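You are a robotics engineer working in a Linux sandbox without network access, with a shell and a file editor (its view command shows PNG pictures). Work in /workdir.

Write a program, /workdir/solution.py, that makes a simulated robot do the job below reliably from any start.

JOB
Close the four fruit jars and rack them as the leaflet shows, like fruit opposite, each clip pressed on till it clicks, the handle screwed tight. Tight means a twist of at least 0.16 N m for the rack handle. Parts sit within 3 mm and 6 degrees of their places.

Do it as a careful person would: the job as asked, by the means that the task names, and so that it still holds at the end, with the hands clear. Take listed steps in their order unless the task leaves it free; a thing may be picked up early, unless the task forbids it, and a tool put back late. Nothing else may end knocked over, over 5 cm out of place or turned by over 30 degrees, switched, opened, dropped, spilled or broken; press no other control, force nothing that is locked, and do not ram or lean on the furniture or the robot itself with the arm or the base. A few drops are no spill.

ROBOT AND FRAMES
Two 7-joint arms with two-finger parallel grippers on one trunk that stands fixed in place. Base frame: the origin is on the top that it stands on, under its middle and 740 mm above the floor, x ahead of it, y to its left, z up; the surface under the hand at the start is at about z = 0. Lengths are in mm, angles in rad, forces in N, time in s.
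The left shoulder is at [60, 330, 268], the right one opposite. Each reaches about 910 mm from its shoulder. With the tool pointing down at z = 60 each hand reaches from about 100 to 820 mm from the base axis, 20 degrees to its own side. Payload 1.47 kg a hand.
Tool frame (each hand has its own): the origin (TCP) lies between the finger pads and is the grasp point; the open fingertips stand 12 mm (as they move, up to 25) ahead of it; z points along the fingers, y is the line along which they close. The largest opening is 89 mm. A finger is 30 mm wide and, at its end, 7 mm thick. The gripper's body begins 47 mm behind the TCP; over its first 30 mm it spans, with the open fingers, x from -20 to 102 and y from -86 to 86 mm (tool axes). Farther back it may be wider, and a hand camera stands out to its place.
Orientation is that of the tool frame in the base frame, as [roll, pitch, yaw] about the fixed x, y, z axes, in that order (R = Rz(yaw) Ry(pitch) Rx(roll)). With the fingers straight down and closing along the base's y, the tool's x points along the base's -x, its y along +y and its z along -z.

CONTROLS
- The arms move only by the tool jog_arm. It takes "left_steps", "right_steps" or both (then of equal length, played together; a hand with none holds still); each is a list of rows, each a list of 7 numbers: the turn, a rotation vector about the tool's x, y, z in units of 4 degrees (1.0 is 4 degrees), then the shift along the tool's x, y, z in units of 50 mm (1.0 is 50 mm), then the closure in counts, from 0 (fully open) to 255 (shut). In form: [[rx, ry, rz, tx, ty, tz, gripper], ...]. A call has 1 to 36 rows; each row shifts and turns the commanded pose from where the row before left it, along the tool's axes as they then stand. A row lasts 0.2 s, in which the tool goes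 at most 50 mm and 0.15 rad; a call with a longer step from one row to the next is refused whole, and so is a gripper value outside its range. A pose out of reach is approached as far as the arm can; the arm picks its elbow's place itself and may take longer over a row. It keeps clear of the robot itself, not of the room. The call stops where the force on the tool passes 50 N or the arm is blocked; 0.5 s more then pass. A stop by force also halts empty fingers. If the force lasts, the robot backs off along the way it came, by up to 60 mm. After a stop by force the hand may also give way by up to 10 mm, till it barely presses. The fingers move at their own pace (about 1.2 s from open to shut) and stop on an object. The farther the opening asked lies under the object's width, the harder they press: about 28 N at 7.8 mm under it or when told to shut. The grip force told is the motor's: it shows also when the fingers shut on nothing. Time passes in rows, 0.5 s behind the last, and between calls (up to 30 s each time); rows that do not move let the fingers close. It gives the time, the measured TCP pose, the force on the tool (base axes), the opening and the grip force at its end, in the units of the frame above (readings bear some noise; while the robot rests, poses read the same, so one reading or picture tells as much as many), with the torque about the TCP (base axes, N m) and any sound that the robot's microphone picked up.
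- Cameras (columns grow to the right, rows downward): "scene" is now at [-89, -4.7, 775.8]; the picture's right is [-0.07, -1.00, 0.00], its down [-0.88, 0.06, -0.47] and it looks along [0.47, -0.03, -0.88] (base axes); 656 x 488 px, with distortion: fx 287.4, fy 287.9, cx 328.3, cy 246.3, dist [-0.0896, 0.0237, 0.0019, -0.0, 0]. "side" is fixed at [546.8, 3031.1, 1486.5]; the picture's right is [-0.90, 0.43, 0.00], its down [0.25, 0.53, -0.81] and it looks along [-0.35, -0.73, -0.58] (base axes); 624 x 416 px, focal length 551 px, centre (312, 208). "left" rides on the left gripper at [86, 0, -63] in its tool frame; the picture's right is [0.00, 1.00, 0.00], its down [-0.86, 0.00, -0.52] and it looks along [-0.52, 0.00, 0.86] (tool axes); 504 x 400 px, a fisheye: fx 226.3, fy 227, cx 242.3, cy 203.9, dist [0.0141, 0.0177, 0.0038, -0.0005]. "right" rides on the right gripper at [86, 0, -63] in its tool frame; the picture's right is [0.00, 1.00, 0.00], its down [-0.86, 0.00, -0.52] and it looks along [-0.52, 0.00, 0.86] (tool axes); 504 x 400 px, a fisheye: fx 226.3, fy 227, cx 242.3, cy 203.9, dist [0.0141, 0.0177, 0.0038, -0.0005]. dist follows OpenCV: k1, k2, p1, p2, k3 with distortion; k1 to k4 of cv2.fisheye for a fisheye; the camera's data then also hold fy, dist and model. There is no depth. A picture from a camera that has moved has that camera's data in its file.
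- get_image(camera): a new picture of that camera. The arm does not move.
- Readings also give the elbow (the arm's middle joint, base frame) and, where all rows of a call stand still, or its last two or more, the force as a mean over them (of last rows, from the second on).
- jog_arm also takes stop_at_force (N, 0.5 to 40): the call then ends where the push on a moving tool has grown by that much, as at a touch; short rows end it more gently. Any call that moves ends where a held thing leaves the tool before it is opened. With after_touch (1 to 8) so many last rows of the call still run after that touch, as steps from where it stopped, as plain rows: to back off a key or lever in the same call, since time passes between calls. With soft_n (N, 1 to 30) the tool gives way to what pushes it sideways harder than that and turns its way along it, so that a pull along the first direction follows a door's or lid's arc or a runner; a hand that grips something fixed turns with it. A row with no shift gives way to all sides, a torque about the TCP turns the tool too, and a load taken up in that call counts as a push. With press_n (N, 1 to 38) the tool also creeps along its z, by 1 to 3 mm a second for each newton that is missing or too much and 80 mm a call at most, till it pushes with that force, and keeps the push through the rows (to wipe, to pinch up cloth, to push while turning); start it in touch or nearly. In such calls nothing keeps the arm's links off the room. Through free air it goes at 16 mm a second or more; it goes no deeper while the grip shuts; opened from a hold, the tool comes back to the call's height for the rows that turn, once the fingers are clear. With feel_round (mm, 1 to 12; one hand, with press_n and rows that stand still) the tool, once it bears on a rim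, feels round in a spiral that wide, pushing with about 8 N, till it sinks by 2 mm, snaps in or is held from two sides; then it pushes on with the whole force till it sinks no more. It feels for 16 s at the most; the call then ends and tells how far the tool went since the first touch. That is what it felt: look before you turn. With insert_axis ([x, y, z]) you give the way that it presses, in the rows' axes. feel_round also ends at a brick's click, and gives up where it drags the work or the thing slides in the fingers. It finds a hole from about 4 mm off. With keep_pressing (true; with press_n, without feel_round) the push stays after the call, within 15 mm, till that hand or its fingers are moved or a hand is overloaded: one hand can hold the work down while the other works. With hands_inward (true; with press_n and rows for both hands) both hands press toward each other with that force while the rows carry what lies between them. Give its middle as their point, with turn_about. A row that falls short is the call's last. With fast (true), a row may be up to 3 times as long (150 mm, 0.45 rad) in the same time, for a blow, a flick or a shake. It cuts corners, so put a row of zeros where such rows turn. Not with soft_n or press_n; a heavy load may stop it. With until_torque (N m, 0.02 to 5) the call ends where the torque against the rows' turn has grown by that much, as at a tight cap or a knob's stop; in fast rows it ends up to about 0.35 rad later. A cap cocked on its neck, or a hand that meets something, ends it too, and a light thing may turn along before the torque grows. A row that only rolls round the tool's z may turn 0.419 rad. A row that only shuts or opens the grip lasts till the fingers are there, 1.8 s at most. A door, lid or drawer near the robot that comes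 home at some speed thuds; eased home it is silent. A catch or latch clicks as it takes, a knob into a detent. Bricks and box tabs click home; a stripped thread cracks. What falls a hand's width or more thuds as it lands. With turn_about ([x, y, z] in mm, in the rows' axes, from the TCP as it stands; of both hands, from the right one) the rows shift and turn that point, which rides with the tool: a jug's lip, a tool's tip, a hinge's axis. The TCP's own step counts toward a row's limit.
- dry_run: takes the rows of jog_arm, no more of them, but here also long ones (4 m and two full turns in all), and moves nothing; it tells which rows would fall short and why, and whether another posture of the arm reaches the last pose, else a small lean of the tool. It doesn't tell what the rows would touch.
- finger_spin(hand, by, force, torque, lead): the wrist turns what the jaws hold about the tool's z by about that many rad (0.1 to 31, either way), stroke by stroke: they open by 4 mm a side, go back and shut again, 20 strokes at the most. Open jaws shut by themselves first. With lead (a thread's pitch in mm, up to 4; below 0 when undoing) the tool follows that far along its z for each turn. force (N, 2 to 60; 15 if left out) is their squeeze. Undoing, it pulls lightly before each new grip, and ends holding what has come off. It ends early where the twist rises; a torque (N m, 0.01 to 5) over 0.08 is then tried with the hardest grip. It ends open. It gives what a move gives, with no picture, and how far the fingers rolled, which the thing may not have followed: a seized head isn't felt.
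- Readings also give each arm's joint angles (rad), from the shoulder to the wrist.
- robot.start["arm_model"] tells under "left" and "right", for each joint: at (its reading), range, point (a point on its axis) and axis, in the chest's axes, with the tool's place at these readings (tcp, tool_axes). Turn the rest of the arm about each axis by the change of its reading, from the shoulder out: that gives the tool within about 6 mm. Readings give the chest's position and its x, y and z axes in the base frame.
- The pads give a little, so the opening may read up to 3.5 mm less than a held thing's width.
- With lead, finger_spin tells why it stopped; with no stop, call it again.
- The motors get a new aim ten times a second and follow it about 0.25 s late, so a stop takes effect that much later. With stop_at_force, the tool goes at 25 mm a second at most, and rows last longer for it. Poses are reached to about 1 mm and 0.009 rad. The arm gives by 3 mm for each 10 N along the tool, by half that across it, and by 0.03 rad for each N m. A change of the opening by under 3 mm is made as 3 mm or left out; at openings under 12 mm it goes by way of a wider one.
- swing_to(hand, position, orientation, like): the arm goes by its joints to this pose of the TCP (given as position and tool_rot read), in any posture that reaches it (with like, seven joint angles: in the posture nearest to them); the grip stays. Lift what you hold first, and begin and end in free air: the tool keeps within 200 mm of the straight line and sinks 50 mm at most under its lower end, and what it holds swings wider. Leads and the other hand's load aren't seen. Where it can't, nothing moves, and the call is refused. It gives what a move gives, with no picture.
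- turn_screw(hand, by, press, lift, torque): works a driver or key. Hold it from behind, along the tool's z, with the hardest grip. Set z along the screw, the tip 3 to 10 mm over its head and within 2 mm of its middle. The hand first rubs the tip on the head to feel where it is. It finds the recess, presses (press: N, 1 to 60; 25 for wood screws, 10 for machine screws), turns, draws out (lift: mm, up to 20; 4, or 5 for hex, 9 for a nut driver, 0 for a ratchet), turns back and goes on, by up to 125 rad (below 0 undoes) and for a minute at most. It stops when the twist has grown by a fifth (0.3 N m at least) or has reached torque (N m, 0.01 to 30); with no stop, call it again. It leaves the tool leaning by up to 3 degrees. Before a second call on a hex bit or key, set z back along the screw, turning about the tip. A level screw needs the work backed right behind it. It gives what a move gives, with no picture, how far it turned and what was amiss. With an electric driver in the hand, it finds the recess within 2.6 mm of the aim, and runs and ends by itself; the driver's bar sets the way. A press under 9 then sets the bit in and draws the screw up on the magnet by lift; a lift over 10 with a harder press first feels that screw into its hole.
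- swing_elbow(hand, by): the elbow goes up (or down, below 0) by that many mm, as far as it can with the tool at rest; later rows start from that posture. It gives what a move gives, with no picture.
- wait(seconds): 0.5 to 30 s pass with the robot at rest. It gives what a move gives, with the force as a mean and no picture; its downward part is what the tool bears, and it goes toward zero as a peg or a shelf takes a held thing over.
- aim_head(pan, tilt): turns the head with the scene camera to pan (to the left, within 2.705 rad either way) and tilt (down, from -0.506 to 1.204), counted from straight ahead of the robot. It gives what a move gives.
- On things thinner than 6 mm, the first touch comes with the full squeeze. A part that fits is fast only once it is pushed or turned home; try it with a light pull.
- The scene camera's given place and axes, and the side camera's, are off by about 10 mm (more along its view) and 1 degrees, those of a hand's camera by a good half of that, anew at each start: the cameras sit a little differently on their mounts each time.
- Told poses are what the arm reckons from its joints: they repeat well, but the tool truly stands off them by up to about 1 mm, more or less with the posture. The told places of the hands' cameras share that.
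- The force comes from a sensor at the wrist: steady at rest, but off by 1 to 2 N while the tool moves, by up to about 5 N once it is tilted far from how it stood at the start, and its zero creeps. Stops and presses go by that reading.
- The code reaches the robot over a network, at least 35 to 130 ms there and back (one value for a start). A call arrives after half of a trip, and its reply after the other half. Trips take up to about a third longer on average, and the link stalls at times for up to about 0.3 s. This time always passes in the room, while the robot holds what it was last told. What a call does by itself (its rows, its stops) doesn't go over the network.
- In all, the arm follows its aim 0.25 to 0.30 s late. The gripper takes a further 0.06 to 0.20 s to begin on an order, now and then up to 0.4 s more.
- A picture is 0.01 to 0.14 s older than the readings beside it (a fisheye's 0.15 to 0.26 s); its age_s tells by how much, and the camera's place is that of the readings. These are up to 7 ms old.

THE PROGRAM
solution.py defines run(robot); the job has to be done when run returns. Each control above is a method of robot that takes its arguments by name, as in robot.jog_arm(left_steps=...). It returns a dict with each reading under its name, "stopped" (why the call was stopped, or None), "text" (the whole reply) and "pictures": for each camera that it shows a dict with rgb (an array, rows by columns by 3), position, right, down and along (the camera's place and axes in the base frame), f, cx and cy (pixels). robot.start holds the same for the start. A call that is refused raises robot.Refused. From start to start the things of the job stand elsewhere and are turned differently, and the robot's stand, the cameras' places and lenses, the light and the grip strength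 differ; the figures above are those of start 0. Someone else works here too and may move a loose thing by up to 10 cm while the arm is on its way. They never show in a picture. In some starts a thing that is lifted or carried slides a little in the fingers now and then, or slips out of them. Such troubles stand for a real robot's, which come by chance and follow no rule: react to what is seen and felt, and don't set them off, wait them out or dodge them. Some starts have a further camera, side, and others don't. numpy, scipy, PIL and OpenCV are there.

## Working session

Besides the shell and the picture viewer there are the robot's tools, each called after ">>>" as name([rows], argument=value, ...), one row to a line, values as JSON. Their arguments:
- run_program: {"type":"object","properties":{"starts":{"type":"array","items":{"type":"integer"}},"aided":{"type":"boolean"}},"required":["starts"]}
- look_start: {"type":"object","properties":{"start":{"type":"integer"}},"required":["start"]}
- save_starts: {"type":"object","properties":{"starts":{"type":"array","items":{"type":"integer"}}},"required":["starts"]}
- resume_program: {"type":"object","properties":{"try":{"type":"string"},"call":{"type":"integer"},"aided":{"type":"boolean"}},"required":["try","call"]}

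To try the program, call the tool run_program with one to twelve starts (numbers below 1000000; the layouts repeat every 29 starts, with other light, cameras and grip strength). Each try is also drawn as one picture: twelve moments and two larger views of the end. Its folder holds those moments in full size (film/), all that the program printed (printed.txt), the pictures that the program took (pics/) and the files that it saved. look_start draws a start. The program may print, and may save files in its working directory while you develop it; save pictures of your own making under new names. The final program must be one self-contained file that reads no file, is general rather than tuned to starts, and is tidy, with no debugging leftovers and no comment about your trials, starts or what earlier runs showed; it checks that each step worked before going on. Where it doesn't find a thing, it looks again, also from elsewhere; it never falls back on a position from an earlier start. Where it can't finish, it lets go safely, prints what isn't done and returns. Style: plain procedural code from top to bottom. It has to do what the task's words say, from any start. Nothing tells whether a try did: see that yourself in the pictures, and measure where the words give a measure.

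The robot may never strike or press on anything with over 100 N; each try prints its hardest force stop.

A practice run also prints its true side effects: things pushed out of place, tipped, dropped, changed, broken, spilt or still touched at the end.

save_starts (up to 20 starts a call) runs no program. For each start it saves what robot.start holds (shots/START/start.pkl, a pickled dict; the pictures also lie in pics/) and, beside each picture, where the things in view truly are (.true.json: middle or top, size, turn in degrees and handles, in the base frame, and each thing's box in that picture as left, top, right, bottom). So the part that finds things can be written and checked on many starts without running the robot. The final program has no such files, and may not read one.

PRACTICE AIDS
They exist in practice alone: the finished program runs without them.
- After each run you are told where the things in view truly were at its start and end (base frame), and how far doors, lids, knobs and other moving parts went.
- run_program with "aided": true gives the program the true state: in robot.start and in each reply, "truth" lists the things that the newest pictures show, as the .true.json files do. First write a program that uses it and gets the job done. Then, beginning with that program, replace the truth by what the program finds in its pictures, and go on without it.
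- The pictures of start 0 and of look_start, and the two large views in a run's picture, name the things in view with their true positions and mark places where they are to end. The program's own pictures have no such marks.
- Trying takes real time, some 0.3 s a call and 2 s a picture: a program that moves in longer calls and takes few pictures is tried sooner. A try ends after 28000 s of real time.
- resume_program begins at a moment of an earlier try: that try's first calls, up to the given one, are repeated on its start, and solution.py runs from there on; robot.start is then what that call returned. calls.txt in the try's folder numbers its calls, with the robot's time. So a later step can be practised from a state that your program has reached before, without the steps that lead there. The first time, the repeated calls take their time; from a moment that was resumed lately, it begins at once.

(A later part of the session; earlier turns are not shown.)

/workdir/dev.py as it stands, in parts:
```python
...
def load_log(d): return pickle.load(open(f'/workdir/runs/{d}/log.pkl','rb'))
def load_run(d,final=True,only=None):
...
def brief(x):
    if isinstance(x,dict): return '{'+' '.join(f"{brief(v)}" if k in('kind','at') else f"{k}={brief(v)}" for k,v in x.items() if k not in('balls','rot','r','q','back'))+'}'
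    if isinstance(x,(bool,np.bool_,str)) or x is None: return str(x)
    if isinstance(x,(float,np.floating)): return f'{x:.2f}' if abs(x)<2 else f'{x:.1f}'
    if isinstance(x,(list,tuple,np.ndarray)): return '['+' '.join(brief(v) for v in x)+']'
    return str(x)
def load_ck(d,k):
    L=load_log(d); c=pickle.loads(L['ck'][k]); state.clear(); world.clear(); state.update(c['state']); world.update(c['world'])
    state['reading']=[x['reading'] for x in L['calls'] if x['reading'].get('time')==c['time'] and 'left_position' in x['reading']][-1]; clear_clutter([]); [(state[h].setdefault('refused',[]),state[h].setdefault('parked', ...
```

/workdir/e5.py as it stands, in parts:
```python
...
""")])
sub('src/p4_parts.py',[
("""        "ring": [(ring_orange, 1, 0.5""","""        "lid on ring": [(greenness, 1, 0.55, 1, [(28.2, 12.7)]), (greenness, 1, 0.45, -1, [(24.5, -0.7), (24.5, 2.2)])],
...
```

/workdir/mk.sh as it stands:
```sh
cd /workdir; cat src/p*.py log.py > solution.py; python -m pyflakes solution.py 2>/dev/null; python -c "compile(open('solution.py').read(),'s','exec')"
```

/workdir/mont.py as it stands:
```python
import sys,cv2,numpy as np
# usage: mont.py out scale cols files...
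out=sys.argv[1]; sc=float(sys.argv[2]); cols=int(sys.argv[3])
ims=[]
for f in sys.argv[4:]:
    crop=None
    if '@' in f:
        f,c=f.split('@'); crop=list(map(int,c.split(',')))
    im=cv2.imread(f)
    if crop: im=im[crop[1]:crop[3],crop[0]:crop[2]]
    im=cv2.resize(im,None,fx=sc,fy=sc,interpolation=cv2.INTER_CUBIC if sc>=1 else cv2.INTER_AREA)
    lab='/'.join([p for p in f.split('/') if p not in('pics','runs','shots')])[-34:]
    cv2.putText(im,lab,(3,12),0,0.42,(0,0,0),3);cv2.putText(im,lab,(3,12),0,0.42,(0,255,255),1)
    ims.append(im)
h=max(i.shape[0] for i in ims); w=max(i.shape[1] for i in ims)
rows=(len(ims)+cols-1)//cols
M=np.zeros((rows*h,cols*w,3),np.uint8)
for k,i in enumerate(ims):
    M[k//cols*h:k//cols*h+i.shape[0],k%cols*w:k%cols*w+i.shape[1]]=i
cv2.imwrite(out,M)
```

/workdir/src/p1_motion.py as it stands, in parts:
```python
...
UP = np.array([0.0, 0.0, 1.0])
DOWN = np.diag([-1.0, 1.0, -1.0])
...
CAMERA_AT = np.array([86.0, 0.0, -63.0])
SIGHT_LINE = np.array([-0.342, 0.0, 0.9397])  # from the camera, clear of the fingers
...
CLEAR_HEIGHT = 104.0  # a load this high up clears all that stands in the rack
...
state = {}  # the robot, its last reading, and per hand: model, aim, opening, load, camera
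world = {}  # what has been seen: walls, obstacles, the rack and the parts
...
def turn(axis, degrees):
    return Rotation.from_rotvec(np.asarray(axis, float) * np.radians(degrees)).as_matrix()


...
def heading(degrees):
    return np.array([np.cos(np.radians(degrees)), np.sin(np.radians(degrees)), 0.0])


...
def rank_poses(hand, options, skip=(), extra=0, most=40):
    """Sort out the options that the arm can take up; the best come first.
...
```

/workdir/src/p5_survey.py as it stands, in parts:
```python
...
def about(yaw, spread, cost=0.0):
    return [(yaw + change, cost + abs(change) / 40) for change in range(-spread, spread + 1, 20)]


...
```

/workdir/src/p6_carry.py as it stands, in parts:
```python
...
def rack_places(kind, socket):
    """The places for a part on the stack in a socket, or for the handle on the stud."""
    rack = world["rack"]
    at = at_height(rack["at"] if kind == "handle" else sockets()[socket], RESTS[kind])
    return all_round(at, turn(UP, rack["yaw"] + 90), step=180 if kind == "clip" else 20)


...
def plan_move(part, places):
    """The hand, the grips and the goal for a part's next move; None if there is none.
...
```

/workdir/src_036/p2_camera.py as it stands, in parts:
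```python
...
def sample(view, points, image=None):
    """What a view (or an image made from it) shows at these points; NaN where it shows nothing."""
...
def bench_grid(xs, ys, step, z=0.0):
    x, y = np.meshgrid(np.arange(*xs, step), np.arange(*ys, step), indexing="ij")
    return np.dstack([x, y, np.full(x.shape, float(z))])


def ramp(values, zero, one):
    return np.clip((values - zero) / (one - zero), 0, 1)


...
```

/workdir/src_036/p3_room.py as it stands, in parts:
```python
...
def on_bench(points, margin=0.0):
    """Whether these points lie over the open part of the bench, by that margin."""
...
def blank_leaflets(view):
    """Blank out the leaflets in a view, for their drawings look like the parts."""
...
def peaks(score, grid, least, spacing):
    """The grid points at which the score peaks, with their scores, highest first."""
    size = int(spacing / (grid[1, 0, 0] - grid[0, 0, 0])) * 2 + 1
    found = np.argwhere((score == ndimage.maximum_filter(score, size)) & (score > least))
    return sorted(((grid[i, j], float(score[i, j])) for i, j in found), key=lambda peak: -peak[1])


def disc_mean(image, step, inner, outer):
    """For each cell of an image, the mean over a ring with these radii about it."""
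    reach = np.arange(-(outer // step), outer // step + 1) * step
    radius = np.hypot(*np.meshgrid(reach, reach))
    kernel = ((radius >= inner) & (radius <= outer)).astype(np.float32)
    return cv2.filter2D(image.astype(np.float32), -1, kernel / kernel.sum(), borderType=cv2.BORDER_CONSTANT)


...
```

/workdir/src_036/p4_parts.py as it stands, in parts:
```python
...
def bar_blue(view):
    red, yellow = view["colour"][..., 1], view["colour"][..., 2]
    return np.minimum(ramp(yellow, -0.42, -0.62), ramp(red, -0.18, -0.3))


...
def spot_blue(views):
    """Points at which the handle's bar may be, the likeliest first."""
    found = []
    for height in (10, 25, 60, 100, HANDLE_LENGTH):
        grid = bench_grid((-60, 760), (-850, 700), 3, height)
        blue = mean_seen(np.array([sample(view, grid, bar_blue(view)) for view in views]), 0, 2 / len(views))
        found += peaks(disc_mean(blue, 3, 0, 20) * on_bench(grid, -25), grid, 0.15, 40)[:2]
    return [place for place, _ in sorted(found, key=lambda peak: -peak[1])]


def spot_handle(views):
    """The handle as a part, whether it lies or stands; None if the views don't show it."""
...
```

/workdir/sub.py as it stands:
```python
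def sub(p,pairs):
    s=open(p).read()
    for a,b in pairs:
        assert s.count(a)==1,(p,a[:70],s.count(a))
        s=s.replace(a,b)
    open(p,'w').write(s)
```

View /workdir/v/a.png

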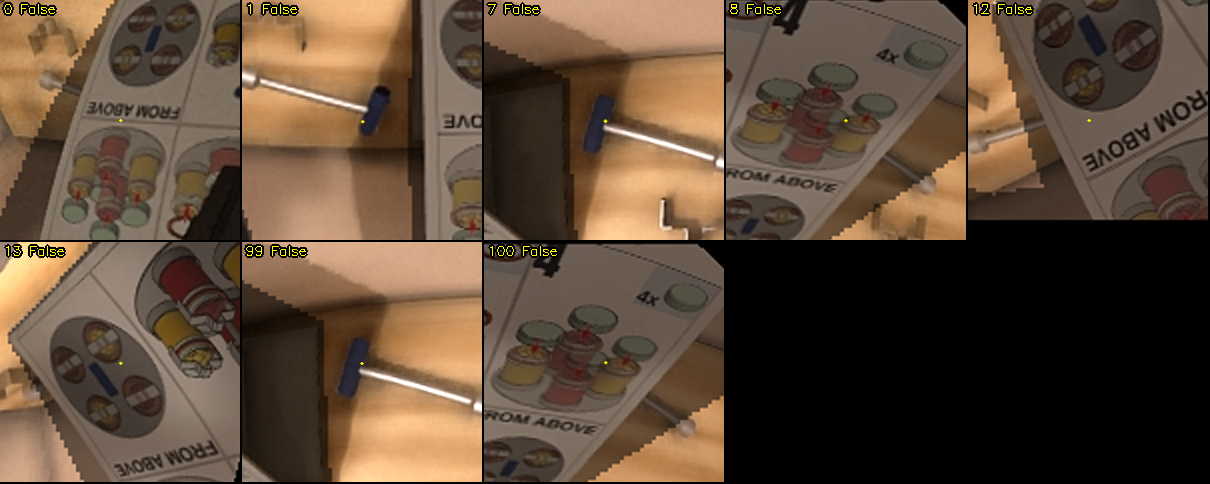

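```bash
cd /workdir; cat > t55.py <<'EOF'
exec(open('dev.py').read())
V=load_run('036_start44',only=lambda n,e:n in(1,7,99))
for v in V:
    g=bench_grid((590,700),(-420,-320),0.7,15); c=sample(v,g); b=sample(v,g,bar_blue(v))
    m=(c[...,2]<-0.4); print(v['n'],(b>.4).sum()*.49,m.sum()*.49,np.percentile(c[m],[10,50,90],axis=0).round(2).tolist(),brief(g[m].mean(0)),brief(state[v['hand']]['wood']))
# bar colours in other runs
for d in ['036_start34','036_start39','036_start42','036_start46','036_start57','032_start6','032_start9','032_start17','032_start15','032_start10','032_start28']:
    V=load_run(d,only=lambda n,e:2<=n<10); C=[]
    w=pickle.loads(load_log(d)['ck'][1])['world']; H=[p for p in w['parts'] if p['kind']=='handle']
    if not H: continue
    P=H[0]['at']+np.array([k*heading(H[0]['yaw']) for k in range(-20,21,4)])
    for v in V:
        c=sample(v,P); 
        if np.isfinite(c).all() and np.median(c[:,2])<-.4: C.append(np.median(c,0))
    print(d,brief(np.median(C,0)),brief(np.max(C,0)),end='; ')
EOF
python3 t55.py
```

```text
1 376.81 849.17 [[-1.52, -0.28, -0.73], [-1.36, -0.21, -0.68], [-1.26, -0.06, -0.48]] [632.0 -358.4 15.0] [4.9 0.27 0.37]
7 281.75 833.49 [[-1.35, -0.25, -0.67], [-1.27, -0.21, -0.62], [-1.17, -0.11, -0.47]] [639.3 -360.9 15.0] [4.9 0.27 0.37]
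99 220.99 819.77 [[-1.35, -0.24, -0.67], [-1.25, -0.21, -0.62], [-1.17, -0.09, -0.47]] [638.1 -360.0 15.0] [4.9 0.27 0.37]
036_start34 [-0.63 -0.37 -0.70] [-0.52 -0.36 -0.69]; 036_start39 [-0.88 -0.35 -0.80] [-0.83 -0.32 -0.79]; 036_start42 [-0.70 -0.43 -0.84] [-0.46 -0.30 -0.70]; 036_start46 [-0.71 -0.36 -0.74] [-0.52 -0.33 -0.71]; 036_start57 [-0.84 -0.48 -0.88] [-0.59 -0.15 -0.61]; 032_start6 [-0.64 -0.41 -0.81] [-0.37 -0.38 -0.77]; 032_start9 [-0.68 -0.37 -0.77] [-0.35 -0.34 -0.67]; 032_start17 [-0.54 -0.36 -0.71] [-0.35 -0.32 -0.64]; 032_start28 [-1.00 -0.36 -0.82] [-0.87 -0.23 -0.77]; 
```

```bash
cd /workdir; cat > t55.py <<'EOF'
exec(open('dev.py').read())
old=bar_blue
def new(view):
    red, yellow = view["colour"][..., 1], view["colour"][..., 2]
    return np.minimum(ramp(yellow, -0.42, -0.62), ramp(red, -0.08, -0.2))
for d in sorted(x for x in os.listdir('runs') if x[:3] in('036',))+['032_start10','032_start28','032_start15']:
    out=[]
    for f in (old,new):
        bar_blue=f
        L=load_log(d); V=load_run(d,only=lambda n,e:'overview' in e['tag'] and n<12); V=[blank_leaflets(v) for v in V]
        h=spot_handle(V); out.append((h and (h['at'].round().tolist(),round(h['score'],2)),[p[:2].round().tolist() for p in spot_blue(V)[:2]] if not h else '',int(sum((f(v)>.4).sum() for v in V))))
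    print(d[4:],brief(out))
EOF
python3 t55.py 2>&1 | sed 's/\.0\b//g'
```

```text
start30 [[[[307 -446 8] 0.83]  1598] [[[307 -447 8] 0.82]  1841]]
start31 [[None [[6 656] [36 578]] 1333] [[[349 -703 10] 0.68]  1625]]
start32 [[[[310 -716 10] 0.75]  1501] [[[311 -716 10] 0.64]  1789]]
start33 [[[[170 -372 10] 0.59]  1502] [[[170 -371 11] 0.66]  1789]]
start34 [[[[503 -582 16] 0.57]  1898] [[[502 -582 16] 0.57]  2111]]
start36 [[[[300 -103 9] 0.57]  1758] [[[300 -103 9] 0.57]  2046]]
start37 [[[[307 -411 18] 0.74]  1748] [[[307 -411 19] 0.74]  2013]]
start39 [[None [[-30 683] [501 -694]] 1460] [[[500 -696 7] 0.52]  1739]]
start42 [[[[290 -425 9] 0.81]  1580] [[[290 -425 9] 0.81]  1846]]
start44 [[None [[-30 683] [27 599]] 1148] [None [[-30 680] [30 593]] 1387]]
start46 [[[[419 -467 8] 0.65]  1592] [[[418 -468 8] 0.64]  1913]]
start57 [[[[221 -403 19] 0.71]  1694] [[[221 -403 19] 0.71]  2010]]
start10 [[[[503 -694 12] 0.66]  1575] [[[503 -694 13] 0.66]  1787]]
start28 [[[[220 -407 16] 0.74]  1271] [[[220 -407 17] 0.71]  1544]]
start15 [[None [] 1164] [None [[636 -358] [633 -361]] 1375]]
```

```bash
cd /workdir; cat > p_a.py <<'EOF'
from sub import sub
sub('src/p4_parts.py',[
('ramp(red, -0.18, -0.3))','ramp(red, -0.08, -0.2))'),
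('''        found += peaks(disc_mean(blue, 3, 0, 20) * on_bench(grid, -25), grid, 0.15, 40)[:2]
    return [place for place, _ in sorted(found, key=lambda peak: -peak[1])]''',
'''        far = np.linalg.norm(grid - world["rack"]["at"], axis=-1)
        found += peaks(disc_mean(blue, 3, 0, 20) * on_bench(grid, -25) * ramp(far, 900, 550), grid, 0.12, 40)[:2]
    return [place for place, _ in sorted(found, key=lambda peak: -peak[1])]''')])
EOF
python3 p_a.py; cat > t55.py <<'EOF'
exec(open('dev.py').read())
for d in ['036_start44','032_start15']:
    V=load_run(d,only=lambda n,e:'overview' in e['tag'] and n<12); V=[blank_leaflets(v) for v in V]
    print(brief(spot_blue(V)))
V=load_run('036_start44',only=lambda n,e:n in(1,7,99)); V=[blank_leaflets(v) for v in V]; h=spot_handle(V); print(brief(h))
load_ck('036_start44',17); world['parts'].append(h); t=time.time(); plan=plan_move(h,rack_places('handle',None)); print(plan and (plan[0],brief(plan[1][0])),time.time()-t)
for yaw in (180,60,-60):
    target=np.array([636,-358,0])+30*heading(yaw); options=[]
    for y,c in about(yaw,40):
        for tilt in (10,0,20,-20,-35):
            r=turn(UP,y)@DOWN@turn((0,1,0),tilt); options.append({"p": target - r @ (330 * SIGHT_LINE + CAMERA_AT), "r": r, "back": 0 * UP,"opening":88,"cost":c,'tilt':tilt})
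    R=rank_poses('right',options,extra=11); print(yaw,len(R),R and brief(R[0]['p']+R[0]['r']@CAMERA_AT))
EOF
python3 t55.py 2>&1 | sed 's/\.0\b//g' | cut -c1-400
```

```text
[[642 -361 10] [639 -364 25] [633 -379 60] [627 -391 100] [621 -406 134.6] [621 -403 134.6]]
[[636 -358 10] [633 -361 25] [627 -376 60] [624 -388 100]]
{handle [639.6 -358.1 8.5] yaw=160.3 standing=False score=0.71 stem=[-0.34 -0.94 0.02]}
('right', '{p=[622.4 -406.5 29.2] size=10 opening=22 cost=4.4 rests=False final=True load={handle size=10 opening=22 level=False [84.6 -0.00 -9.8]} number=40 skip=[{handle [639.6 -358.1 8.5] yaw=160.3 standing=False score=0.71 stem=[-0.34 -0.94 0.02]}]}') 0.8847434520721436
180 19 [606 -358 330]
60 47 [544.9 -515.7 252.8]
-60 7 [397 -291.5 189.3]
```

```bash
cd /workdir
sh mk.sh; python3 -c "import ast;ast.parse(open('solution.py').read())"
```

```text
(no output)
```

>>> run_program(starts=[69,70,72,74,76,77,78,79,80,81,82,83], aided=true)

```text
start 69: the program ran to its end; ended at 1363 s after 919 calls; force stops 0; side effects: none; picture: runs/037_start69/film.png
truly, at the start (base frame, mm): preserving rack middle [418.0, -109.0, 15.0], turned -92.0 degrees; cherry jar middle [235.0, -23.0, 35.0], turned 0.0 degrees; rubber ring middle [296.0, -296.0, 18.0], turned -88.0 degrees; glass lid middle [242.0, 313.0, 7.0], turned 71.0 degrees; yellow plum jar middle [357.0, 61.0, 35.0], turned -96.0 degrees; rubber ring middle [299.0, -386.0, 18.0], turned -88.0 degrees; glass lid middle [454.0, 303.0, 7.0], turned -176.0 degrees; cherry jar middle [143.0, 233.0, 35.0], turned -32.0 degrees; rubber ring middle [385.0, -293.0, 18.0], turned -88.0 degrees; glass lid middle [460.0, 83.0, 7.0], turned 88.0 degrees; yellow plum jar middle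 [349.0, 187.0, 35.0], turned 154.0 degrees; rubber ring middle [389.0, -383.0, 18.0], turned -88.0 degrees; glass lid middle [433.0, 187.0, 7.0], turned -91.0 degrees; spring clip middle [499.0, -370.0, 8.0], turned -143.0 degrees; spring clip middle [205.0, -274.0, 8.0], turned -76.0 degrees; spring clip middle [478.0, -474.0, 8.0], turned -68.0 degrees
truly, at the end (base frame, mm): preserving rack middle [418.0, -109.0, 15.0], turned -92.0 degrees; cherry jar middle [372.0, -152.0, 43.0], turned 47.0 degrees; rubber ring middle [375.0, -64.0, 70.0], turned -58.0 degrees; glass lid middle [466.0, -67.0, 78.0], turned 37.0 degrees; yellow plum jar middle [460.0, -156.0, 43.0], turned -150.0 degrees; rubber ring middle [460.0, -156.0, 70.0], turned -56.0 degrees; glass lid middle [375.0, -65.0, 78.0], turned -48.0 degrees; cherry jar middle [465.0, -67.0, 43.0], turned 34.0 degrees; rubber ring middle [466.0, -67.0, 70.0], turned -58.0 degrees; glass lid middle [460.0, -156.0, 78.0], turned 75.0 degrees; yellow plum jar middle [376.0, -64.0, 43.0], turned 120.0 degrees; rubber ring middle [372.0, -152.0, 70.0], turned -36.0 degrees; glass lid middle [372.0, -152.0, 78.0], turned -104.0 degrees; spring clip middle [376.0, -64.0, 79.0], turned 87.0 degrees; spring clip middle [465.0, -67.0, 79.0], turned -93.0 degrees; spring clip middle [460.0, -156.0, 79.0], turned 87.0 degrees
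Starting a step over: the handle has slipped out of the fingers.

start 70: the program ran to its end; ended at 1439 s after 1013 calls; force stops 0; side effects: none; picture: runs/037_start70/film.png
truly, at the start (base frame, mm): preserving rack middle [382.0, -304.0, 15.0], turned -89.0 degrees; cherry jar middle [170.0, -300.0, 35.0], turned -8.0 degrees; rubber ring middle [309.0, -480.0, 18.0], turned -90.0 degrees; glass lid middle [335.0, -91.0, 7.0], turned 165.0 degrees; yellow plum jar middle [149.0, -16.0, 35.0], turned -42.0 degrees; rubber ring middle [309.0, -570.0, 18.0], turned -90.0 degrees; glass lid middle [450.0, 92.0, 7.0], turned -117.0 degrees; cherry jar middle [279.0, 172.0, 35.0], turned 133.0 degrees; rubber ring middle [399.0, -480.0, 18.0], turned -90.0 degrees; glass lid middle [495.0, -85.0, 7.0], turned 90.0 degrees; yellow plum jar middle [299.0, 15.0, 35.0], turned 64.0 degrees; rubber ring middle [399.0, -570.0, 18.0], turned -90.0 degrees; glass lid middle [210.0, -127.0, 7.0], turned -141.0 degrees; spring clip middle [505.0, -573.0, 8.0], turned 148.0 degrees; spring clip middle [502.0, -458.0, 8.0], turned -126.0 degrees; spring clip middle [106.0, -449.0, 8.0], turned 0.0 degrees
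truly, at the end (base frame, mm): preserving rack middle [382.0, -304.0, 15.0], turned -89.0 degrees; cherry jar middle [340.0, -348.0, 43.0], turned 22.0 degrees; rubber ring middle [339.0, -259.0, 70.0], turned -38.0 degrees; glass lid middle [339.0, -348.0, 78.0], turned 116.0 degrees; yellow plum jar middle [428.0, -347.0, 43.0], turned 49.0 degrees; rubber ring middle [340.0, -348.0, 70.0], turned -137.0 degrees; glass lid middle [427.0, -259.0, 78.0], turned -148.0 degrees; cherry jar middle [427.0, -258.0, 43.0], turned -97.0 degrees; rubber ring middle [427.0, -258.0, 70.0], turned -58.0 degrees; glass lid middle [339.0, -259.0, 78.0], turned 80.0 degrees; yellow plum jar middle [339.0, -260.0, 43.0], turned -5.0 degrees; rubber ring middle [428.0, -347.0, 70.0], turned -62.0 degrees; glass lid middle [427.0, -346.0, 78.0], turned 170.0 degrees; spring clip middle [340.0, -348.0, 79.0], turned 91.0 degrees; spring clip middle [427.0, -258.0, 79.0], turned 91.0 degrees; spring clip middle [339.0, -260.0, 79.0], turned 91.0 degrees
Starting a step over: the arm would fall short.
Starting a step over: the plum won't go down into its place.
Starting a step over: the ring doesn't sit right.

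start 72: the program ran to its end; ended at 1093 s after 823 calls; force stops 0; side effects: none; picture: runs/037_start72/film.png
truly, at the start (base frame, mm): preserving rack middle [426.0, -86.0, 15.0], turned -88.0 degrees; cherry jar middle [245.0, 99.0, 35.0], turned -115.0 degrees; rubber ring middle [309.0, -280.0, 18.0], turned -90.0 degrees; glass lid middle [325.0, 252.0, 7.0], turned -168.0 degrees; yellow plum jar middle [254.0, -32.0, 35.0], turned 52.0 degrees; rubber ring middle [309.0, -370.0, 18.0], turned -90.0 degrees; glass lid middle [422.0, 294.0, 7.0], turned 5.0 degrees; cherry jar middle [142.0, 185.0, 35.0], turned 172.0 degrees; rubber ring middle [399.0, -280.0, 18.0], turned -90.0 degrees; glass lid middle [494.0, 90.0, 7.0], turned -91.0 degrees; yellow plum jar middle [385.0, 130.0, 35.0], turned -26.0 degrees; rubber ring middle [399.0, -370.0, 18.0], turned -90.0 degrees; glass lid middle [495.0, 203.0, 7.0], turned -104.0 degrees; spring clip middle [609.0, -417.0, 8.0], turned -115.0 degrees; spring clip middle [498.0, -356.0, 8.0], turned -22.0 degrees; spring clip middle [192.0, -324.0, 8.0], turned -85.0 degrees
truly, at the end (base frame, mm): preserving rack middle [426.0, -86.0, 15.0], turned -88.0 degrees; cherry jar middle [384.0, -133.0, 43.0], turned 139.0 degrees; rubber ring middle [382.0, -45.0, 70.0], turned -53.0 degrees; glass lid middle [382.0, -45.0, 78.0], turned 149.0 degrees; yellow plum jar middle [472.0, -129.0, 43.0], turned 66.0 degrees; rubber ring middle [473.0, -129.0, 70.0], turned -58.0 degrees; glass lid middle [470.0, -40.0, 78.0], turned -23.0 degrees; cherry jar middle [469.0, -40.0, 43.0], turned 125.0 degrees; rubber ring middle [469.0, -40.0, 70.0], turned -58.0 degrees; glass lid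 middle [473.0, -129.0, 78.0], turned -99.0 degrees; yellow plum jar middle [381.0, -45.0, 43.0], turned 25.0 degrees; rubber ring middle [383.0, -132.0, 70.0], turned -49.0 degrees; glass lid middle [384.0, -133.0, 78.0], turned -148.0 degrees; spring clip middle [384.0, -133.0, 79.0], turned 93.0 degrees; spring clip middle [381.0, -45.0, 79.0], turned 93.0 degrees; spring clip middle [469.0, -40.0, 79.0], turned -87.0 degrees
Starting a step over: the cherry isn't between the fingers.
Starting a step over: the ring doesn't sit right.
Starting a step over: the handle isn't where it was.
Starting a step over: no hand can take the handle.
Starting a step over: no hand can take the handle.
Starting a step over: no hand can take the handle.
Starting a step over: no hand can take the handle.
Starting a step over: no hand can take the handle.
Starting a step over: no hand can take the handle.
Starting a step over: no hand can take the handle.
Starting a step over: no hand can take the handle.
Not done: the handle not screwed tight.

start 74: the program ran to its end; ended at 1160 s after 804 calls; force stops 0; side effects: none; picture: runs/037_start74/film.png
truly, at the start (base frame, mm): preserving rack middle [234.0, -94.0, 15.0], turned 9.0 degrees; cherry jar middle [326.0, 172.0, 35.0], turned -75.0 degrees; rubber ring middle [309.0, -280.0, 18.0], turned -90.0 degrees; glass lid middle [156.0, 265.0, 7.0], turned -77.0 degrees; yellow plum jar middle [306.0, 79.0, 35.0], turned -121.0 degrees; rubber ring middle [309.0, -370.0, 18.0], turned -90.0 degrees; glass lid middle [471.0, 151.0, 7.0], turned 117.0 degrees; cherry jar middle [461.0, 298.0, 35.0], turned 157.0 degrees; rubber ring middle [399.0, -280.0, 18.0], turned -90.0 degrees; glass lid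 middle [439.0, -155.0, 7.0], turned 163.0 degrees; yellow plum jar middle [363.0, 296.0, 35.0], turned 148.0 degrees; rubber ring middle [399.0, -370.0, 18.0], turned -90.0 degrees; glass lid middle [130.0, 140.0, 7.0], turned 151.0 degrees; spring clip middle [492.0, -281.0, 8.0], turned -121.0 degrees; spring clip middle [612.0, -384.0, 8.0], turned -40.0 degrees; spring clip middle [497.0, -407.0, 8.0], turned -132.0 degrees
truly, at the end (base frame, mm): preserving rack middle [235.0, -94.0, 15.0], turned 9.0 degrees; cherry jar middle [198.0, -145.0, 43.0], turned -95.0 degrees; rubber ring middle [272.0, -45.0, 70.0], turned -49.0 degrees; glass lid middle [272.0, -44.0, 78.0], turned -18.0 degrees; yellow plum jar middle [284.0, -131.0, 43.0], turned -82.0 degrees; rubber ring middle [284.0, -132.0, 70.0], turned -51.0 degrees; glass lid middle [184.0, -57.0, 78.0], turned 136.0 degrees; cherry jar middle [272.0, -44.0, 43.0], turned 36.0 degrees; rubber ring middle [185.0, -56.0, 70.0], turned -70.0 degrees; glass lid middle [283.0, -132.0, 78.0], turned -138.0 degrees; yellow plum jar middle [185.0, -57.0, 43.0], turned -154.0 degrees; rubber ring middle [197.0, -145.0, 70.0], turned -49.0 degrees; glass lid middle [197.0, -145.0, 78.0], turned 91.0 degrees; spring clip middle [185.0, -57.0, 79.0], turned 99.0 degrees; spring clip middle [198.0, -145.0, 79.0], turned 99.0 degrees; spring clip middle [284.0, -131.0, 79.0], turned 99.0 degrees

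start 76: the program ran to its end; ended at 1461 s after 961 calls; force stops 0; side effects: none; picture: runs/037_start76/film.png
truly, at the start (base frame, mm): preserving rack middle [389.0, -90.0, 15.0], turned -90.0 degrees; cherry jar middle [341.0, 116.0, 35.0], turned -69.0 degrees; rubber ring middle [289.0, -250.0, 18.0], turned -93.0 degrees; glass lid middle [165.0, 277.0, 7.0], turned -9.0 degrees; yellow plum jar middle [180.0, 67.0, 35.0], turned 65.0 degrees; rubber ring middle [284.0, -340.0, 18.0], turned -93.0 degrees; glass lid middle [367.0, 211.0, 7.0], turned -75.0 degrees; cherry jar middle [267.0, 221.0, 35.0], turned 17.0 degrees; rubber ring middle [379.0, -255.0, 18.0], turned -93.0 degrees; glass lid middle [432.0, 119.0, 7.0], turned 157.0 degrees; yellow plum jar middle [221.0, -87.0, 35.0], turned 114.0 degrees; rubber ring middle [374.0, -345.0, 18.0], turned -93.0 degrees; glass lid middle [471.0, 241.0, 7.0], turned 116.0 degrees; spring clip middle [497.0, -216.0, 8.0], turned 180.0 degrees; spring clip middle [469.0, -485.0, 8.0], turned 42.0 degrees; spring clip middle [480.0, -398.0, 8.0], turned -175.0 degrees
truly, at the end (base frame, mm): preserving rack middle [389.0, -90.0, 15.0], turned -90.0 degrees; cherry jar middle [346.0, -133.0, 43.0], turned 179.0 degrees; rubber ring middle [432.0, -46.0, 70.0], turned -82.0 degrees; glass lid middle [432.0, -46.0, 78.0], turned -60.0 degrees; yellow plum jar middle [345.0, -45.0, 43.0], turned 95.0 degrees; rubber ring middle [347.0, -133.0, 70.0], turned -70.0 degrees; glass lid middle [347.0, -133.0, 78.0], turned -106.0 degrees; cherry jar middle [433.0, -46.0, 43.0], turned -41.0 degrees; rubber ring middle [345.0, -45.0, 70.0], turned -62.0 degrees; glass lid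 middle [434.0, -135.0, 78.0], turned 146.0 degrees; yellow plum jar middle [434.0, -135.0, 43.0], turned 63.0 degrees; rubber ring middle [434.0, -135.0, 70.0], turned -62.0 degrees; glass lid middle [344.0, -45.0, 78.0], turned 126.0 degrees; spring clip middle [433.0, -46.0, 79.0], turned -90.0 degrees; spring clip middle [434.0, -135.0, 79.0], turned 90.0 degrees; spring clip middle [346.0, -133.0, 79.0], turned 89.0 degrees
Starting a step over: the cherry has slipped out of the fingers.
Starting a step over: the lid has slipped out of the fingers.

start 77: the program ran to its end; ended at 2239 s after 1615 calls; force stops 0; side effects: none; picture: runs/037_start77/film.png
truly, at the start (base frame, mm): preserving rack middle [347.0, -234.0, 15.0], turned -86.0 degrees; cherry jar middle [444.0, -7.0, 35.0], turned -105.0 degrees; rubber ring middle [259.0, -430.0, 18.0], turned -90.0 degrees; glass lid middle [440.0, 176.0, 7.0], turned 180.0 degrees; yellow plum jar middle [169.0, -118.0, 35.0], turned -172.0 degrees; rubber ring middle [259.0, -520.0, 18.0], turned -90.0 degrees; glass lid middle [311.0, 153.0, 7.0], turned 94.0 degrees; cherry jar middle [143.0, 37.0, 35.0], turned 102.0 degrees; rubber ring middle [349.0, -430.0, 18.0], turned -90.0 degrees; glass lid middle [255.0, -78.0, 7.0], turned 83.0 degrees; yellow plum jar middle [320.0, 7.0, 35.0], turned -68.0 degrees; rubber ring middle [349.0, -520.0, 18.0], turned -90.0 degrees; glass lid middle [213.0, 129.0, 7.0], turned -176.0 degrees; spring clip middle [512.0, -534.0, 8.0], turned 1.0 degrees; spring clip middle [52.0, -441.0, 8.0], turned 58.0 degrees; spring clip middle [614.0, -532.0, 8.0], turned 129.0 degrees
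truly, at the end (base frame, mm): preserving rack middle [347.0, -234.0, 15.0], turned -86.0 degrees; cherry jar middle [307.0, -280.0, 43.0], turned -150.0 degrees; rubber ring middle [299.0, -194.0, 70.0], turned -35.0 degrees; glass lid middle [389.0, -188.0, 78.0], turned 150.0 degrees; yellow plum jar middle [395.0, -274.0, 43.0], turned 162.0 degrees; rubber ring middle [396.0, -274.0, 70.0], turned -37.0 degrees; glass lid middle [299.0, -194.0, 78.0], turned 48.0 degrees; cherry jar middle [389.0, -187.0, 43.0], turned 28.0 degrees; rubber ring middle [390.0, -187.0, 70.0], turned -55.0 degrees; glass lid middle [396.0, -274.0, 78.0], turned 58.0 degrees; yellow plum jar middle [300.0, -194.0, 43.0], turned -14.0 degrees; rubber ring middle [307.0, -279.0, 70.0], turned -41.0 degrees; glass lid middle [307.0, -279.0, 78.0], turned 139.0 degrees; spring clip middle [395.0, -274.0, 79.0], turned 94.0 degrees; spring clip middle [389.0, -187.0, 79.0], turned 95.0 degrees; spring clip middle [307.0, -280.0, 79.0], turned 94.0 degrees
Starting a step over: the handle has slipped out of the fingers.
Starting a step over: no handle is to be seen.
Starting a step over: no handle is to be seen.
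Starting a step over: no handle is to be seen.
Starting a step over: no handle is to be seen.
Starting a step over: no handle is to be seen.
Starting a step over: no handle is to be seen.
Starting a step over: no handle is to be seen.
Starting a step over: no handle is to be seen.
Not done: the handle not screwed tight.

start 78: the program ran to its end; ended at 1317 s after 939 calls; force stops 0; side effects: none; picture: runs/037_start78/film.png
truly, at the start (base frame, mm): preserving rack middle [387.0, -211.0, 15.0], turned -88.0 degrees; cherry jar middle [202.0, -142.0, 35.0], turned 120.0 degrees; rubber ring middle [309.0, -380.0, 18.0], turned -90.0 degrees; glass lid middle [317.0, 112.0, 7.0], turned -42.0 degrees; yellow plum jar middle [359.0, -22.0, 35.0], turned 45.0 degrees; rubber ring middle [309.0, -470.0, 18.0], turned -90.0 degrees; glass lid middle [476.0, 220.0, 7.0], turned 70.0 degrees; cherry jar middle [193.0, -229.0, 35.0], turned 8.0 degrees; rubber ring middle [399.0, -380.0, 18.0], turned -90.0 degrees; glass lid middle [454.0, -37.0, 7.0], turned -163.0 degrees; yellow plum jar middle [225.0, 27.0, 35.0], turned -103.0 degrees; rubber ring middle [399.0, -470.0, 18.0], turned -90.0 degrees; glass lid middle [497.0, 55.0, 7.0], turned -87.0 degrees; spring clip middle [589.0, -526.0, 8.0], turned -36.0 degrees; spring clip middle [210.0, -550.0, 8.0], turned -56.0 degrees; spring clip middle [489.0, -385.0, 8.0], turned -132.0 degrees
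truly, at the end (base frame, mm): preserving rack middle [387.0, -211.0, 15.0], turned -88.0 degrees; cherry jar middle [431.0, -166.0, 43.0], turned 73.0 degrees; rubber ring middle [343.0, -169.0, 70.0], turned -60.0 degrees; glass lid middle [343.0, -170.0, 78.0], turned -33.0 degrees; yellow plum jar middle [432.0, -255.0, 43.0], turned -24.0 degrees; rubber ring middle [432.0, -255.0, 70.0], turned -51.0 degrees; glass lid middle [430.0, -167.0, 78.0], turned 41.0 degrees; cherry jar middle [345.0, -257.0, 43.0], turned 0.0 degrees; rubber ring middle [431.0, -167.0, 70.0], turned -64.0 degrees; glass lid middle [431.0, -255.0, 78.0], turned -152.0 degrees; yellow plum jar middle [343.0, -169.0, 43.0], turned 150.0 degrees; rubber ring middle [343.0, -257.0, 70.0], turned -58.0 degrees; glass lid middle [344.0, -258.0, 78.0], turned -114.0 degrees; spring clip middle [343.0, -169.0, 79.0], turned 91.0 degrees; spring clip middle [345.0, -257.0, 79.0], turned 91.0 degrees; spring clip middle [431.0, -166.0, 79.0], turned 91.0 degrees
Starting a step over: no hand can take the handle.
Starting a step over: no hand can take the handle.

start 79: the program ran to its end; ended at 1307 s after 868 calls; force stops 0; side effects: none; picture: runs/037_start79/film.png
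truly, at the start (base frame, mm): preserving rack middle [313.0, -314.0, 15.0], turned 177.0 degrees; cherry jar middle [136.0, -195.0, 35.0], turned 73.0 degrees; rubber ring middle [257.0, -487.0, 18.0], turned -95.0 degrees; glass lid middle [249.0, 133.0, 7.0], turned -59.0 degrees; yellow plum jar middle [353.0, -141.0, 35.0], turned -99.0 degrees; rubber ring middle [249.0, -576.0, 18.0], turned -95.0 degrees; glass lid middle [392.0, 74.0, 7.0], turned -100.0 degrees; cherry jar middle [216.0, 20.0, 35.0], turned 171.0 degrees; rubber ring middle [347.0, -495.0, 18.0], turned -95.0 degrees; glass lid middle [472.0, -162.0, 7.0], turned 52.0 degrees; yellow plum jar middle [380.0, -49.0, 35.0], turned -179.0 degrees; rubber ring middle [339.0, -584.0, 18.0], turned -95.0 degrees; glass lid middle [465.0, -46.0, 7.0], turned -75.0 degrees; spring clip middle [474.0, -358.0, 8.0], turned -63.0 degrees; spring clip middle [495.0, -678.0, 8.0], turned -129.0 degrees; spring clip middle [161.0, -552.0, 8.0], turned -63.0 degrees
truly, at the end (base frame, mm): preserving rack middle [313.0, -314.0, 15.0], turned 177.0 degrees; cherry jar middle [268.0, -355.0, 43.0], turned 60.0 degrees; rubber ring middle [359.0, -272.0, 70.0], turned -46.0 degrees; glass lid middle [359.0, -272.0, 78.0], turned -116.0 degrees; yellow plum jar middle [356.0, -360.0, 43.0], turned -93.0 degrees; rubber ring middle [269.0, -355.0, 70.0], turned -46.0 degrees; glass lid middle [271.0, -266.0, 78.0], turned -174.0 degrees; cherry jar middle [360.0, -272.0, 43.0], turned 56.0 degrees; rubber ring middle [272.0, -265.0, 70.0], turned -47.0 degrees; glass lid middle [356.0, -359.0, 78.0], turned 58.0 degrees; yellow plum jar middle [272.0, -266.0, 43.0], turned 166.0 degrees; rubber ring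 middle [356.0, -359.0, 70.0], turned -23.0 degrees; glass lid middle [269.0, -354.0, 78.0], turned 111.0 degrees; spring clip middle [360.0, -272.0, 79.0], turned -94.0 degrees; spring clip middle [356.0, -360.0, 79.0], turned 87.0 degrees; spring clip middle [268.0, -355.0, 79.0], turned 87.0 degrees

start 80: the program ran to its end; ended at 529 s after 376 calls; force stops 0; side effects: none; picture: runs/037_start80/film.png
truly, at the start (base frame, mm): preserving rack middle [418.0, -64.0, 15.0], turned 6.0 degrees; cherry jar middle [195.0, 347.0, 35.0], turned -77.0 degrees; rubber ring middle [218.0, -268.0, 18.0], turned -77.0 degrees; glass lid middle [287.0, 265.0, 7.0], turned 31.0 degrees; yellow plum jar middle [129.0, 144.0, 35.0], turned -143.0 degrees; rubber ring middle [238.0, -355.0, 18.0], turned -77.0 degrees; glass lid middle [487.0, 320.0, 7.0], turned 174.0 degrees; cherry jar middle [295.0, 105.0, 35.0], turned -99.0 degrees; rubber ring middle [305.0, -247.0, 18.0], turned -77.0 degrees; glass lid middle [385.0, 126.0, 7.0], turned 112.0 degrees; yellow plum jar middle [210.0, 12.0, 35.0], turned 12.0 degrees; rubber ring middle [326.0, -334.0, 18.0], turned -77.0 degrees; glass lid middle [485.0, 110.0, 7.0], turned 174.0 degrees; spring clip middle [260.0, -111.0, 8.0], turned 4.0 degrees; spring clip middle [463.0, -464.0, 8.0], turned 90.0 degrees; spring clip middle [356.0, -495.0, 8.0], turned 108.0 degrees
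truly, at the end (base frame, mm): preserving rack middle [418.0, -64.0, 15.0], turned 6.0 degrees; cherry jar middle [457.0, -16.0, 43.0], turned 0.0 degrees; rubber ring middle [412.0, -70.0, 17.0], turned 103.0 degrees; glass lid middle [287.0, 265.0, 7.0], turned 31.0 degrees; yellow plum jar middle [370.0, -27.0, 43.0], turned 134.0 degrees; rubber ring middle [380.0, -114.0, 70.0], turned -55.0 degrees; glass lid middle [487.0, 320.0, 7.0], turned 174.0 degrees; cherry jar middle [380.0, -114.0, 43.0], turned 157.0 degrees; rubber ring middle [457.0, -16.0, 70.0], turned -58.0 degrees; glass lid middle [385.0, 126.0, 7.0], turned 112.0 degrees; yellow plum jar middle [467.0, -103.0, 43.0], turned 28.0 degrees; rubber ring middle [369.0, -26.0, 70.0], turned -54.0 degrees; glass lid middle [485.0, 110.0, 7.0], turned 174.0 degrees; spring clip middle [260.0, -111.0, 8.0], turned 4.0 degrees; spring clip middle [463.0, -464.0, 8.0], turned 90.0 degrees; spring clip middle [356.0, -495.0, 8.0], turned 108.0 degrees
Starting a step over: the ring has slipped out of the fingers.
Starting a step over: no hand can take the ring.
Starting a step over: no hand can take the ring.
Starting a step over: no hand can take the ring.
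Starting a step over: no hand can take the ring.
Starting a step over: no hand can take the ring.
Starting a step over: no hand can take the ring.
Starting a step over: no hand can take the ring.
Starting a step over: no hand can take the ring.
Starting a step over: no hand can take the ring.
Not done: 1 of the rings not in place.
Not done: 4 of the lids not in place.
Not done: 4 of the clips not in place.
Not done: the handle not screwed tight.

start 81: the program ran to its end; ended at 1363 s after 961 calls; force stops 0; side effects: none; picture: runs/037_start81/film.png
truly, at the start (base frame, mm): preserving rack middle [392.0, -293.0, 15.0], turned -86.0 degrees; cherry jar middle [297.0, -105.0, 35.0], turned 152.0 degrees; rubber ring middle [238.0, -524.0, 18.0], turned -63.0 degrees; glass lid middle [143.0, -70.0, 7.0], turned -133.0 degrees; yellow plum jar middle [216.0, -267.0, 35.0], turned -64.0 degrees; rubber ring middle [278.0, -605.0, 18.0], turned -63.0 degrees; glass lid middle [495.0, 89.0, 7.0], turned -86.0 degrees; cherry jar middle [407.0, -44.0, 35.0], turned -108.0 degrees; rubber ring middle [319.0, -484.0, 18.0], turned -63.0 degrees; glass lid middle [416.0, -127.0, 7.0], turned -85.0 degrees; yellow plum jar middle [248.0, 170.0, 35.0], turned -121.0 degrees; rubber ring middle [359.0, -565.0, 18.0], turned -63.0 degrees; glass lid middle [311.0, 47.0, 7.0], turned -49.0 degrees; spring clip middle [485.0, -472.0, 8.0], turned -86.0 degrees; spring clip middle [478.0, -567.0, 8.0], turned -117.0 degrees; spring clip middle [494.0, -662.0, 8.0], turned 6.0 degrees
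truly, at the end (base frame, mm): preserving rack middle [392.0, -292.0, 15.0], turned -86.0 degrees; cherry jar middle [353.0, -339.0, 43.0], turned 47.0 degrees; rubber ring middle [345.0, -252.0, 70.0], turned -30.0 degrees; glass lid middle [352.0, -338.0, 78.0], turned 163.0 degrees; yellow plum jar middle [441.0, -333.0, 43.0], turned -9.0 degrees; rubber ring middle [441.0, -333.0, 70.0], turned -4.0 degrees; glass lid middle [434.0, -245.0, 78.0], turned -110.0 degrees; cherry jar middle [434.0, -244.0, 43.0], turned -153.0 degrees; rubber ring middle [434.0, -245.0, 70.0], turned -26.0 degrees; glass lid middle [441.0, -332.0, 78.0], turned -150.0 degrees; yellow plum jar middle [345.0, -252.0, 43.0], turned 133.0 degrees; rubber ring middle [353.0, -339.0, 70.0], turned -49.0 degrees; glass lid middle [345.0, -252.0, 78.0], turned -97.0 degrees; spring clip middle [434.0, -244.0, 79.0], turned 95.0 degrees; spring clip middle [345.0, -252.0, 79.0], turned 95.0 degrees; spring clip middle [441.0, -333.0, 79.0], turned 95.0 degrees
Starting a step over: the handle isn't where it was.

start 82: the program ran to its end; ended at 650 s after 465 calls; force stops 0; side effects: none; picture: runs/037_start82/film.png
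truly, at the start (base frame, mm): preserving rack middle [395.0, -223.0, 15.0], turned -88.0 degrees; cherry jar middle [107.0, -21.0, 35.0], turned -2.0 degrees; rubber ring middle [298.0, -476.0, 18.0], turned -99.0 degrees; glass lid middle [284.0, 174.0, 7.0], turned -3.0 degrees; yellow plum jar middle [232.0, -222.0, 35.0], turned -149.0 degrees; rubber ring middle [283.0, -564.0, 18.0], turned -99.0 degrees; glass lid middle [476.0, 157.0, 7.0], turned 126.0 degrees; cherry jar middle [333.0, 73.0, 35.0], turned -128.0 degrees; rubber ring middle [387.0, -490.0, 18.0], turned -99.0 degrees; glass lid middle [286.0, -46.0, 7.0], turned 110.0 degrees; yellow plum jar middle [447.0, 41.0, 35.0], turned 166.0 degrees; rubber ring middle [372.0, -579.0, 18.0], turned -99.0 degrees; glass lid middle [184.0, -133.0, 7.0], turned -3.0 degrees; spring clip middle [486.0, -432.0, 21.0], turned 6.0 degrees; spring clip middle [586.0, -626.0, 8.0], turned 154.0 degrees; spring clip middle [614.0, -522.0, 8.0], turned 150.0 degrees
truly, at the end (base frame, mm): preserving rack middle [395.0, -223.0, 15.0], turned -88.0 degrees; cherry jar middle [352.0, -268.0, 43.0], turned -69.0 degrees; rubber ring middle [437.0, -176.0, 70.0], turned -46.0 degrees; glass lid middle [284.0, 174.0, 7.0], turned -3.0 degrees; yellow plum jar middle [441.0, -265.0, 43.0], turned -157.0 degrees; rubber ring middle [352.0, -268.0, 70.0], turned -33.0 degrees; glass lid middle [476.0, 157.0, 7.0], turned 126.0 degrees; cherry jar middle [436.0, -177.0, 43.0], turned -156.0 degrees; rubber ring middle [351.0, -181.0, 70.0], turned -52.0 degrees; glass lid middle [286.0, -46.0, 7.0], turned 110.0 degrees; yellow plum jar middle [350.0, -180.0, 43.0], turned 158.0 degrees; rubber ring middle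 [401.0, -561.0, 13.0], turned -25.0 degrees; glass lid middle [184.0, -133.0, 7.0], turned -3.0 degrees; spring clip middle [486.0, -432.0, 21.0], turned 6.0 degrees; spring clip middle [586.0, -626.0, 8.0], turned 154.0 degrees; spring clip middle [614.0, -522.0, 8.0], turned 150.0 degrees
Starting a step over: the ring has slipped out of the fingers.
Starting a step over: the fingers landed on the ring.
Starting a step over: the fingers landed on the ring.
Starting a step over: the fingers landed on the ring.
Starting a step over: the fingers landed on the ring.
Starting a step over: the ring isn't between the fingers.
Starting a step over: the fingers landed on the ring.
Starting a step over: the fingers landed on the ring.
Starting a step over: the ring isn't between the fingers.
Not done: 1 of the rings not in place.
Not done: 4 of the lids not in place.
Not done: 4 of the clips not in place.
Not done: the handle not screwed tight.

start 83: the program ran to its end; ended at 1378 s after 939 calls; force stops 0; side effects: none; picture: runs/037_start83/film.png
truly, at the start (base frame, mm): preserving rack middle [407.0, -273.0, 15.0], turned -93.0 degrees; cherry jar middle [173.0, -229.0, 35.0], turned 77.0 degrees; rubber ring middle [279.0, -490.0, 18.0], turned -97.0 degrees; glass lid middle [236.0, -101.0, 7.0], turned -2.0 degrees; yellow plum jar middle [232.0, -335.0, 35.0], turned 84.0 degrees; rubber ring middle [267.0, -579.0, 18.0], turned -97.0 degrees; glass lid middle [459.0, 95.0, 7.0], turned -12.0 degrees; cherry jar middle [190.0, 19.0, 35.0], turned 170.0 degrees; rubber ring middle [368.0, -501.0, 18.0], turned -97.0 degrees; glass lid middle [463.0, -111.0, 7.0], turned 21.0 degrees; yellow plum jar middle [317.0, 60.0, 35.0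], turned -97.0 degrees; rubber ring middle [356.0, -591.0, 18.0], turned -97.0 degrees; glass lid middle [373.0, -83.0, 7.0], turned -117.0 degrees; spring clip middle [640.0, -673.0, 8.0], turned 20.0 degrees; spring clip middle [474.0, -474.0, 8.0], turned 26.0 degrees; spring clip middle [550.0, -607.0, 8.0], turned 168.0 degrees
truly, at the end (base frame, mm): preserving rack middle [408.0, -273.0, 15.0], turned -93.0 degrees; cherry jar middle [363.0, -315.0, 43.0], turned 143.0 degrees; rubber ring middle [454.0, -233.0, 70.0], turned -52.0 degrees; glass lid middle [364.0, -314.0, 78.0], turned -74.0 degrees; yellow plum jar middle [450.0, -320.0, 43.0], turned 170.0 degrees; rubber ring middle [364.0, -315.0, 70.0], turned -50.0 degrees; glass lid middle [454.0, -233.0, 78.0], turned -48.0 degrees; cherry jar middle [455.0, -232.0, 43.0], turned 97.0 degrees; rubber ring middle [367.0, -228.0, 70.0], turned -48.0 degrees; glass lid middle [451.0, -320.0, 78.0], turned 28.0 degrees; yellow plum jar middle [367.0, -228.0, 43.0], turned 132.0 degrees; rubber ring middle [451.0, -320.0, 70.0], turned -49.0 degrees; glass lid middle [367.0, -228.0, 78.0], turned -128.0 degrees; spring clip middle [363.0, -315.0, 79.0], turned -92.0 degrees; spring clip middle [455.0, -232.0, 79.0], turned 87.0 degrees; spring clip middle [367.0, -228.0, 79.0], turned 88.0 degrees
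Starting a step over: the clip isn't between the fingers.
```

```bash
cd /workdir
grep -A14 'add_handle' runs/037_start72/trace.txt | cut -c1-200 | sed 's/yaw: //; s/ \[0.[0-9]s\]//' | head -16; echo; grep -A12 'add_handle' runs/037_start77/trace.txt | cut -c1-170 | head -14; echo; grep -A7 'add_handle' runs/037_start78/trace.txt | cut -c1-170 | head -8;  python3 mont.py v/a.png 0.6 2 $(ls runs/037_start72/film/*.png | tail -2 | head -1) $(ls runs/037_start77/film/*.png | tail -2 | head -1); ls runs/037_start72/film/ | tail -4
```

```text
== ck17 1059.0 add_handle ()
1059 v86 plan_pick (handle True (right {size: 10 opening: 22 cost: 8.3} tilt 15))
1065 v87 see_again ({handle [432.5 -519.2 7.4] 73.97 np.False_ s0.64} -> None)
1065 pick TROUBLE the handle isn't where it was
1065 RETRY the handle isn't where it was
   ~ 1069.8 right [-0.14, 0.1, 0.0, 1.93, -0.26, 1.36, -0.75] [-0.02, 0.1, -0.13, 1.93, -0.25, 1.36, -0.76]
   ~ 1075.7 right [-0.1, -0.03, 0.0, 2.04, -0.33, 1.29, 2.11] [0.04, -0.03, -0.13, 2.04, -0.34, 1.3, 2.12]
1084 v90 search_near ([432.5 -519.2 7.4] [{handle [427.0 -520.2 7.8] 76.11 np.False_ s0.83}]) [1.3s]
1084 v90 plan_pick (handle True None)
1084 v90 plan_pick (handle False None)
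1084 make_room TROUBLE no hand can take the handle
1084 RETRY no hand can take the handle
1084 v90 plan_pick (handle True None)
1084 v90 plan_pick (handle False None)
1084 make_room TROUBLE no hand can take the handle

== ck17 1035.1 add_handle ()
1035 v81 plan_pick (handle True (left {size: 10 opening: 22 cost: 5.43} tilt 1)) [1.6s]
   ~ 1050.9 left [1.15, -0.06, -0.0, 1.39, 0.0, 1.32, 1.25] [1.03, -0.06, 0.1, 1.4, 0.01, 1.31, 1.24]
1054 v82 see_again ({handle [245.2 -253.8 15.2] yaw: 134.04 np.False_ s0.47} -> {handle [245.2 -253.8 15.2] yaw: 134.04 np.False_ s0.47}) [0.0s]
1068 v82 pick ({handle size: 10 opening: 22 [-69.5 -0.0 17.7]} 10.0) [0.2s]
1074 RETRY the handle has slipped out of the fingers
   ~ 1088.3 left [0.74, -0.02, -0.01, 2.0, 0.1, 1.21, -0.12] [0.64, -0.02, 0.1, 2.0, 0.1, 1.21, -0.13]
   ~ 1090.7 left [0.82, 0.09, -0.0, 1.86, 0.01, 1.3, 1.27] [0.69, 0.09, 0.14, 1.86, -0.0, 1.29, 1.29]
1093 v85 search_near ([362.7 -3.7 138.2] []) [0.7s]
1137 v93 see_rack (True {rack [346.3 -233.2 0.0] yaw: 4.44}) [0.7s]
1137 v93 take_stock [{rack [346.3 -233.2 0.0] yaw: 4.44} {board [303.9 -471.7 0.0] yaw: 0.35}] [2.8s]
1213 v107 see_rack (True {rack [346.6 -233.0 0.0] yaw: 4.44}) [0.6s]
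1213 v107 take_stock [{rack [346.6 -233.0 0.0] yaw: 4.44} {board [303.9 -471.7 0.0] yaw: 0.35}] [3.8s]

== ck17 1041.9 add_handle ()
1042 v83 plan_pick (handle True None) [0.1s]
1042 v83 plan_pick (handle False None) [0.1s]
1042 make_room TROUBLE no hand can take the handle
1042 RETRY no hand can take the handle
1042 v83 plan_pick (handle True None) [0.1s]
1042 v83 plan_pick (handle False None) [0.1s]
1042 make_room TROUBLE no hand can take the handle
08_672s.png
09_786s.png
10_971s.png
11_1093s.png
```

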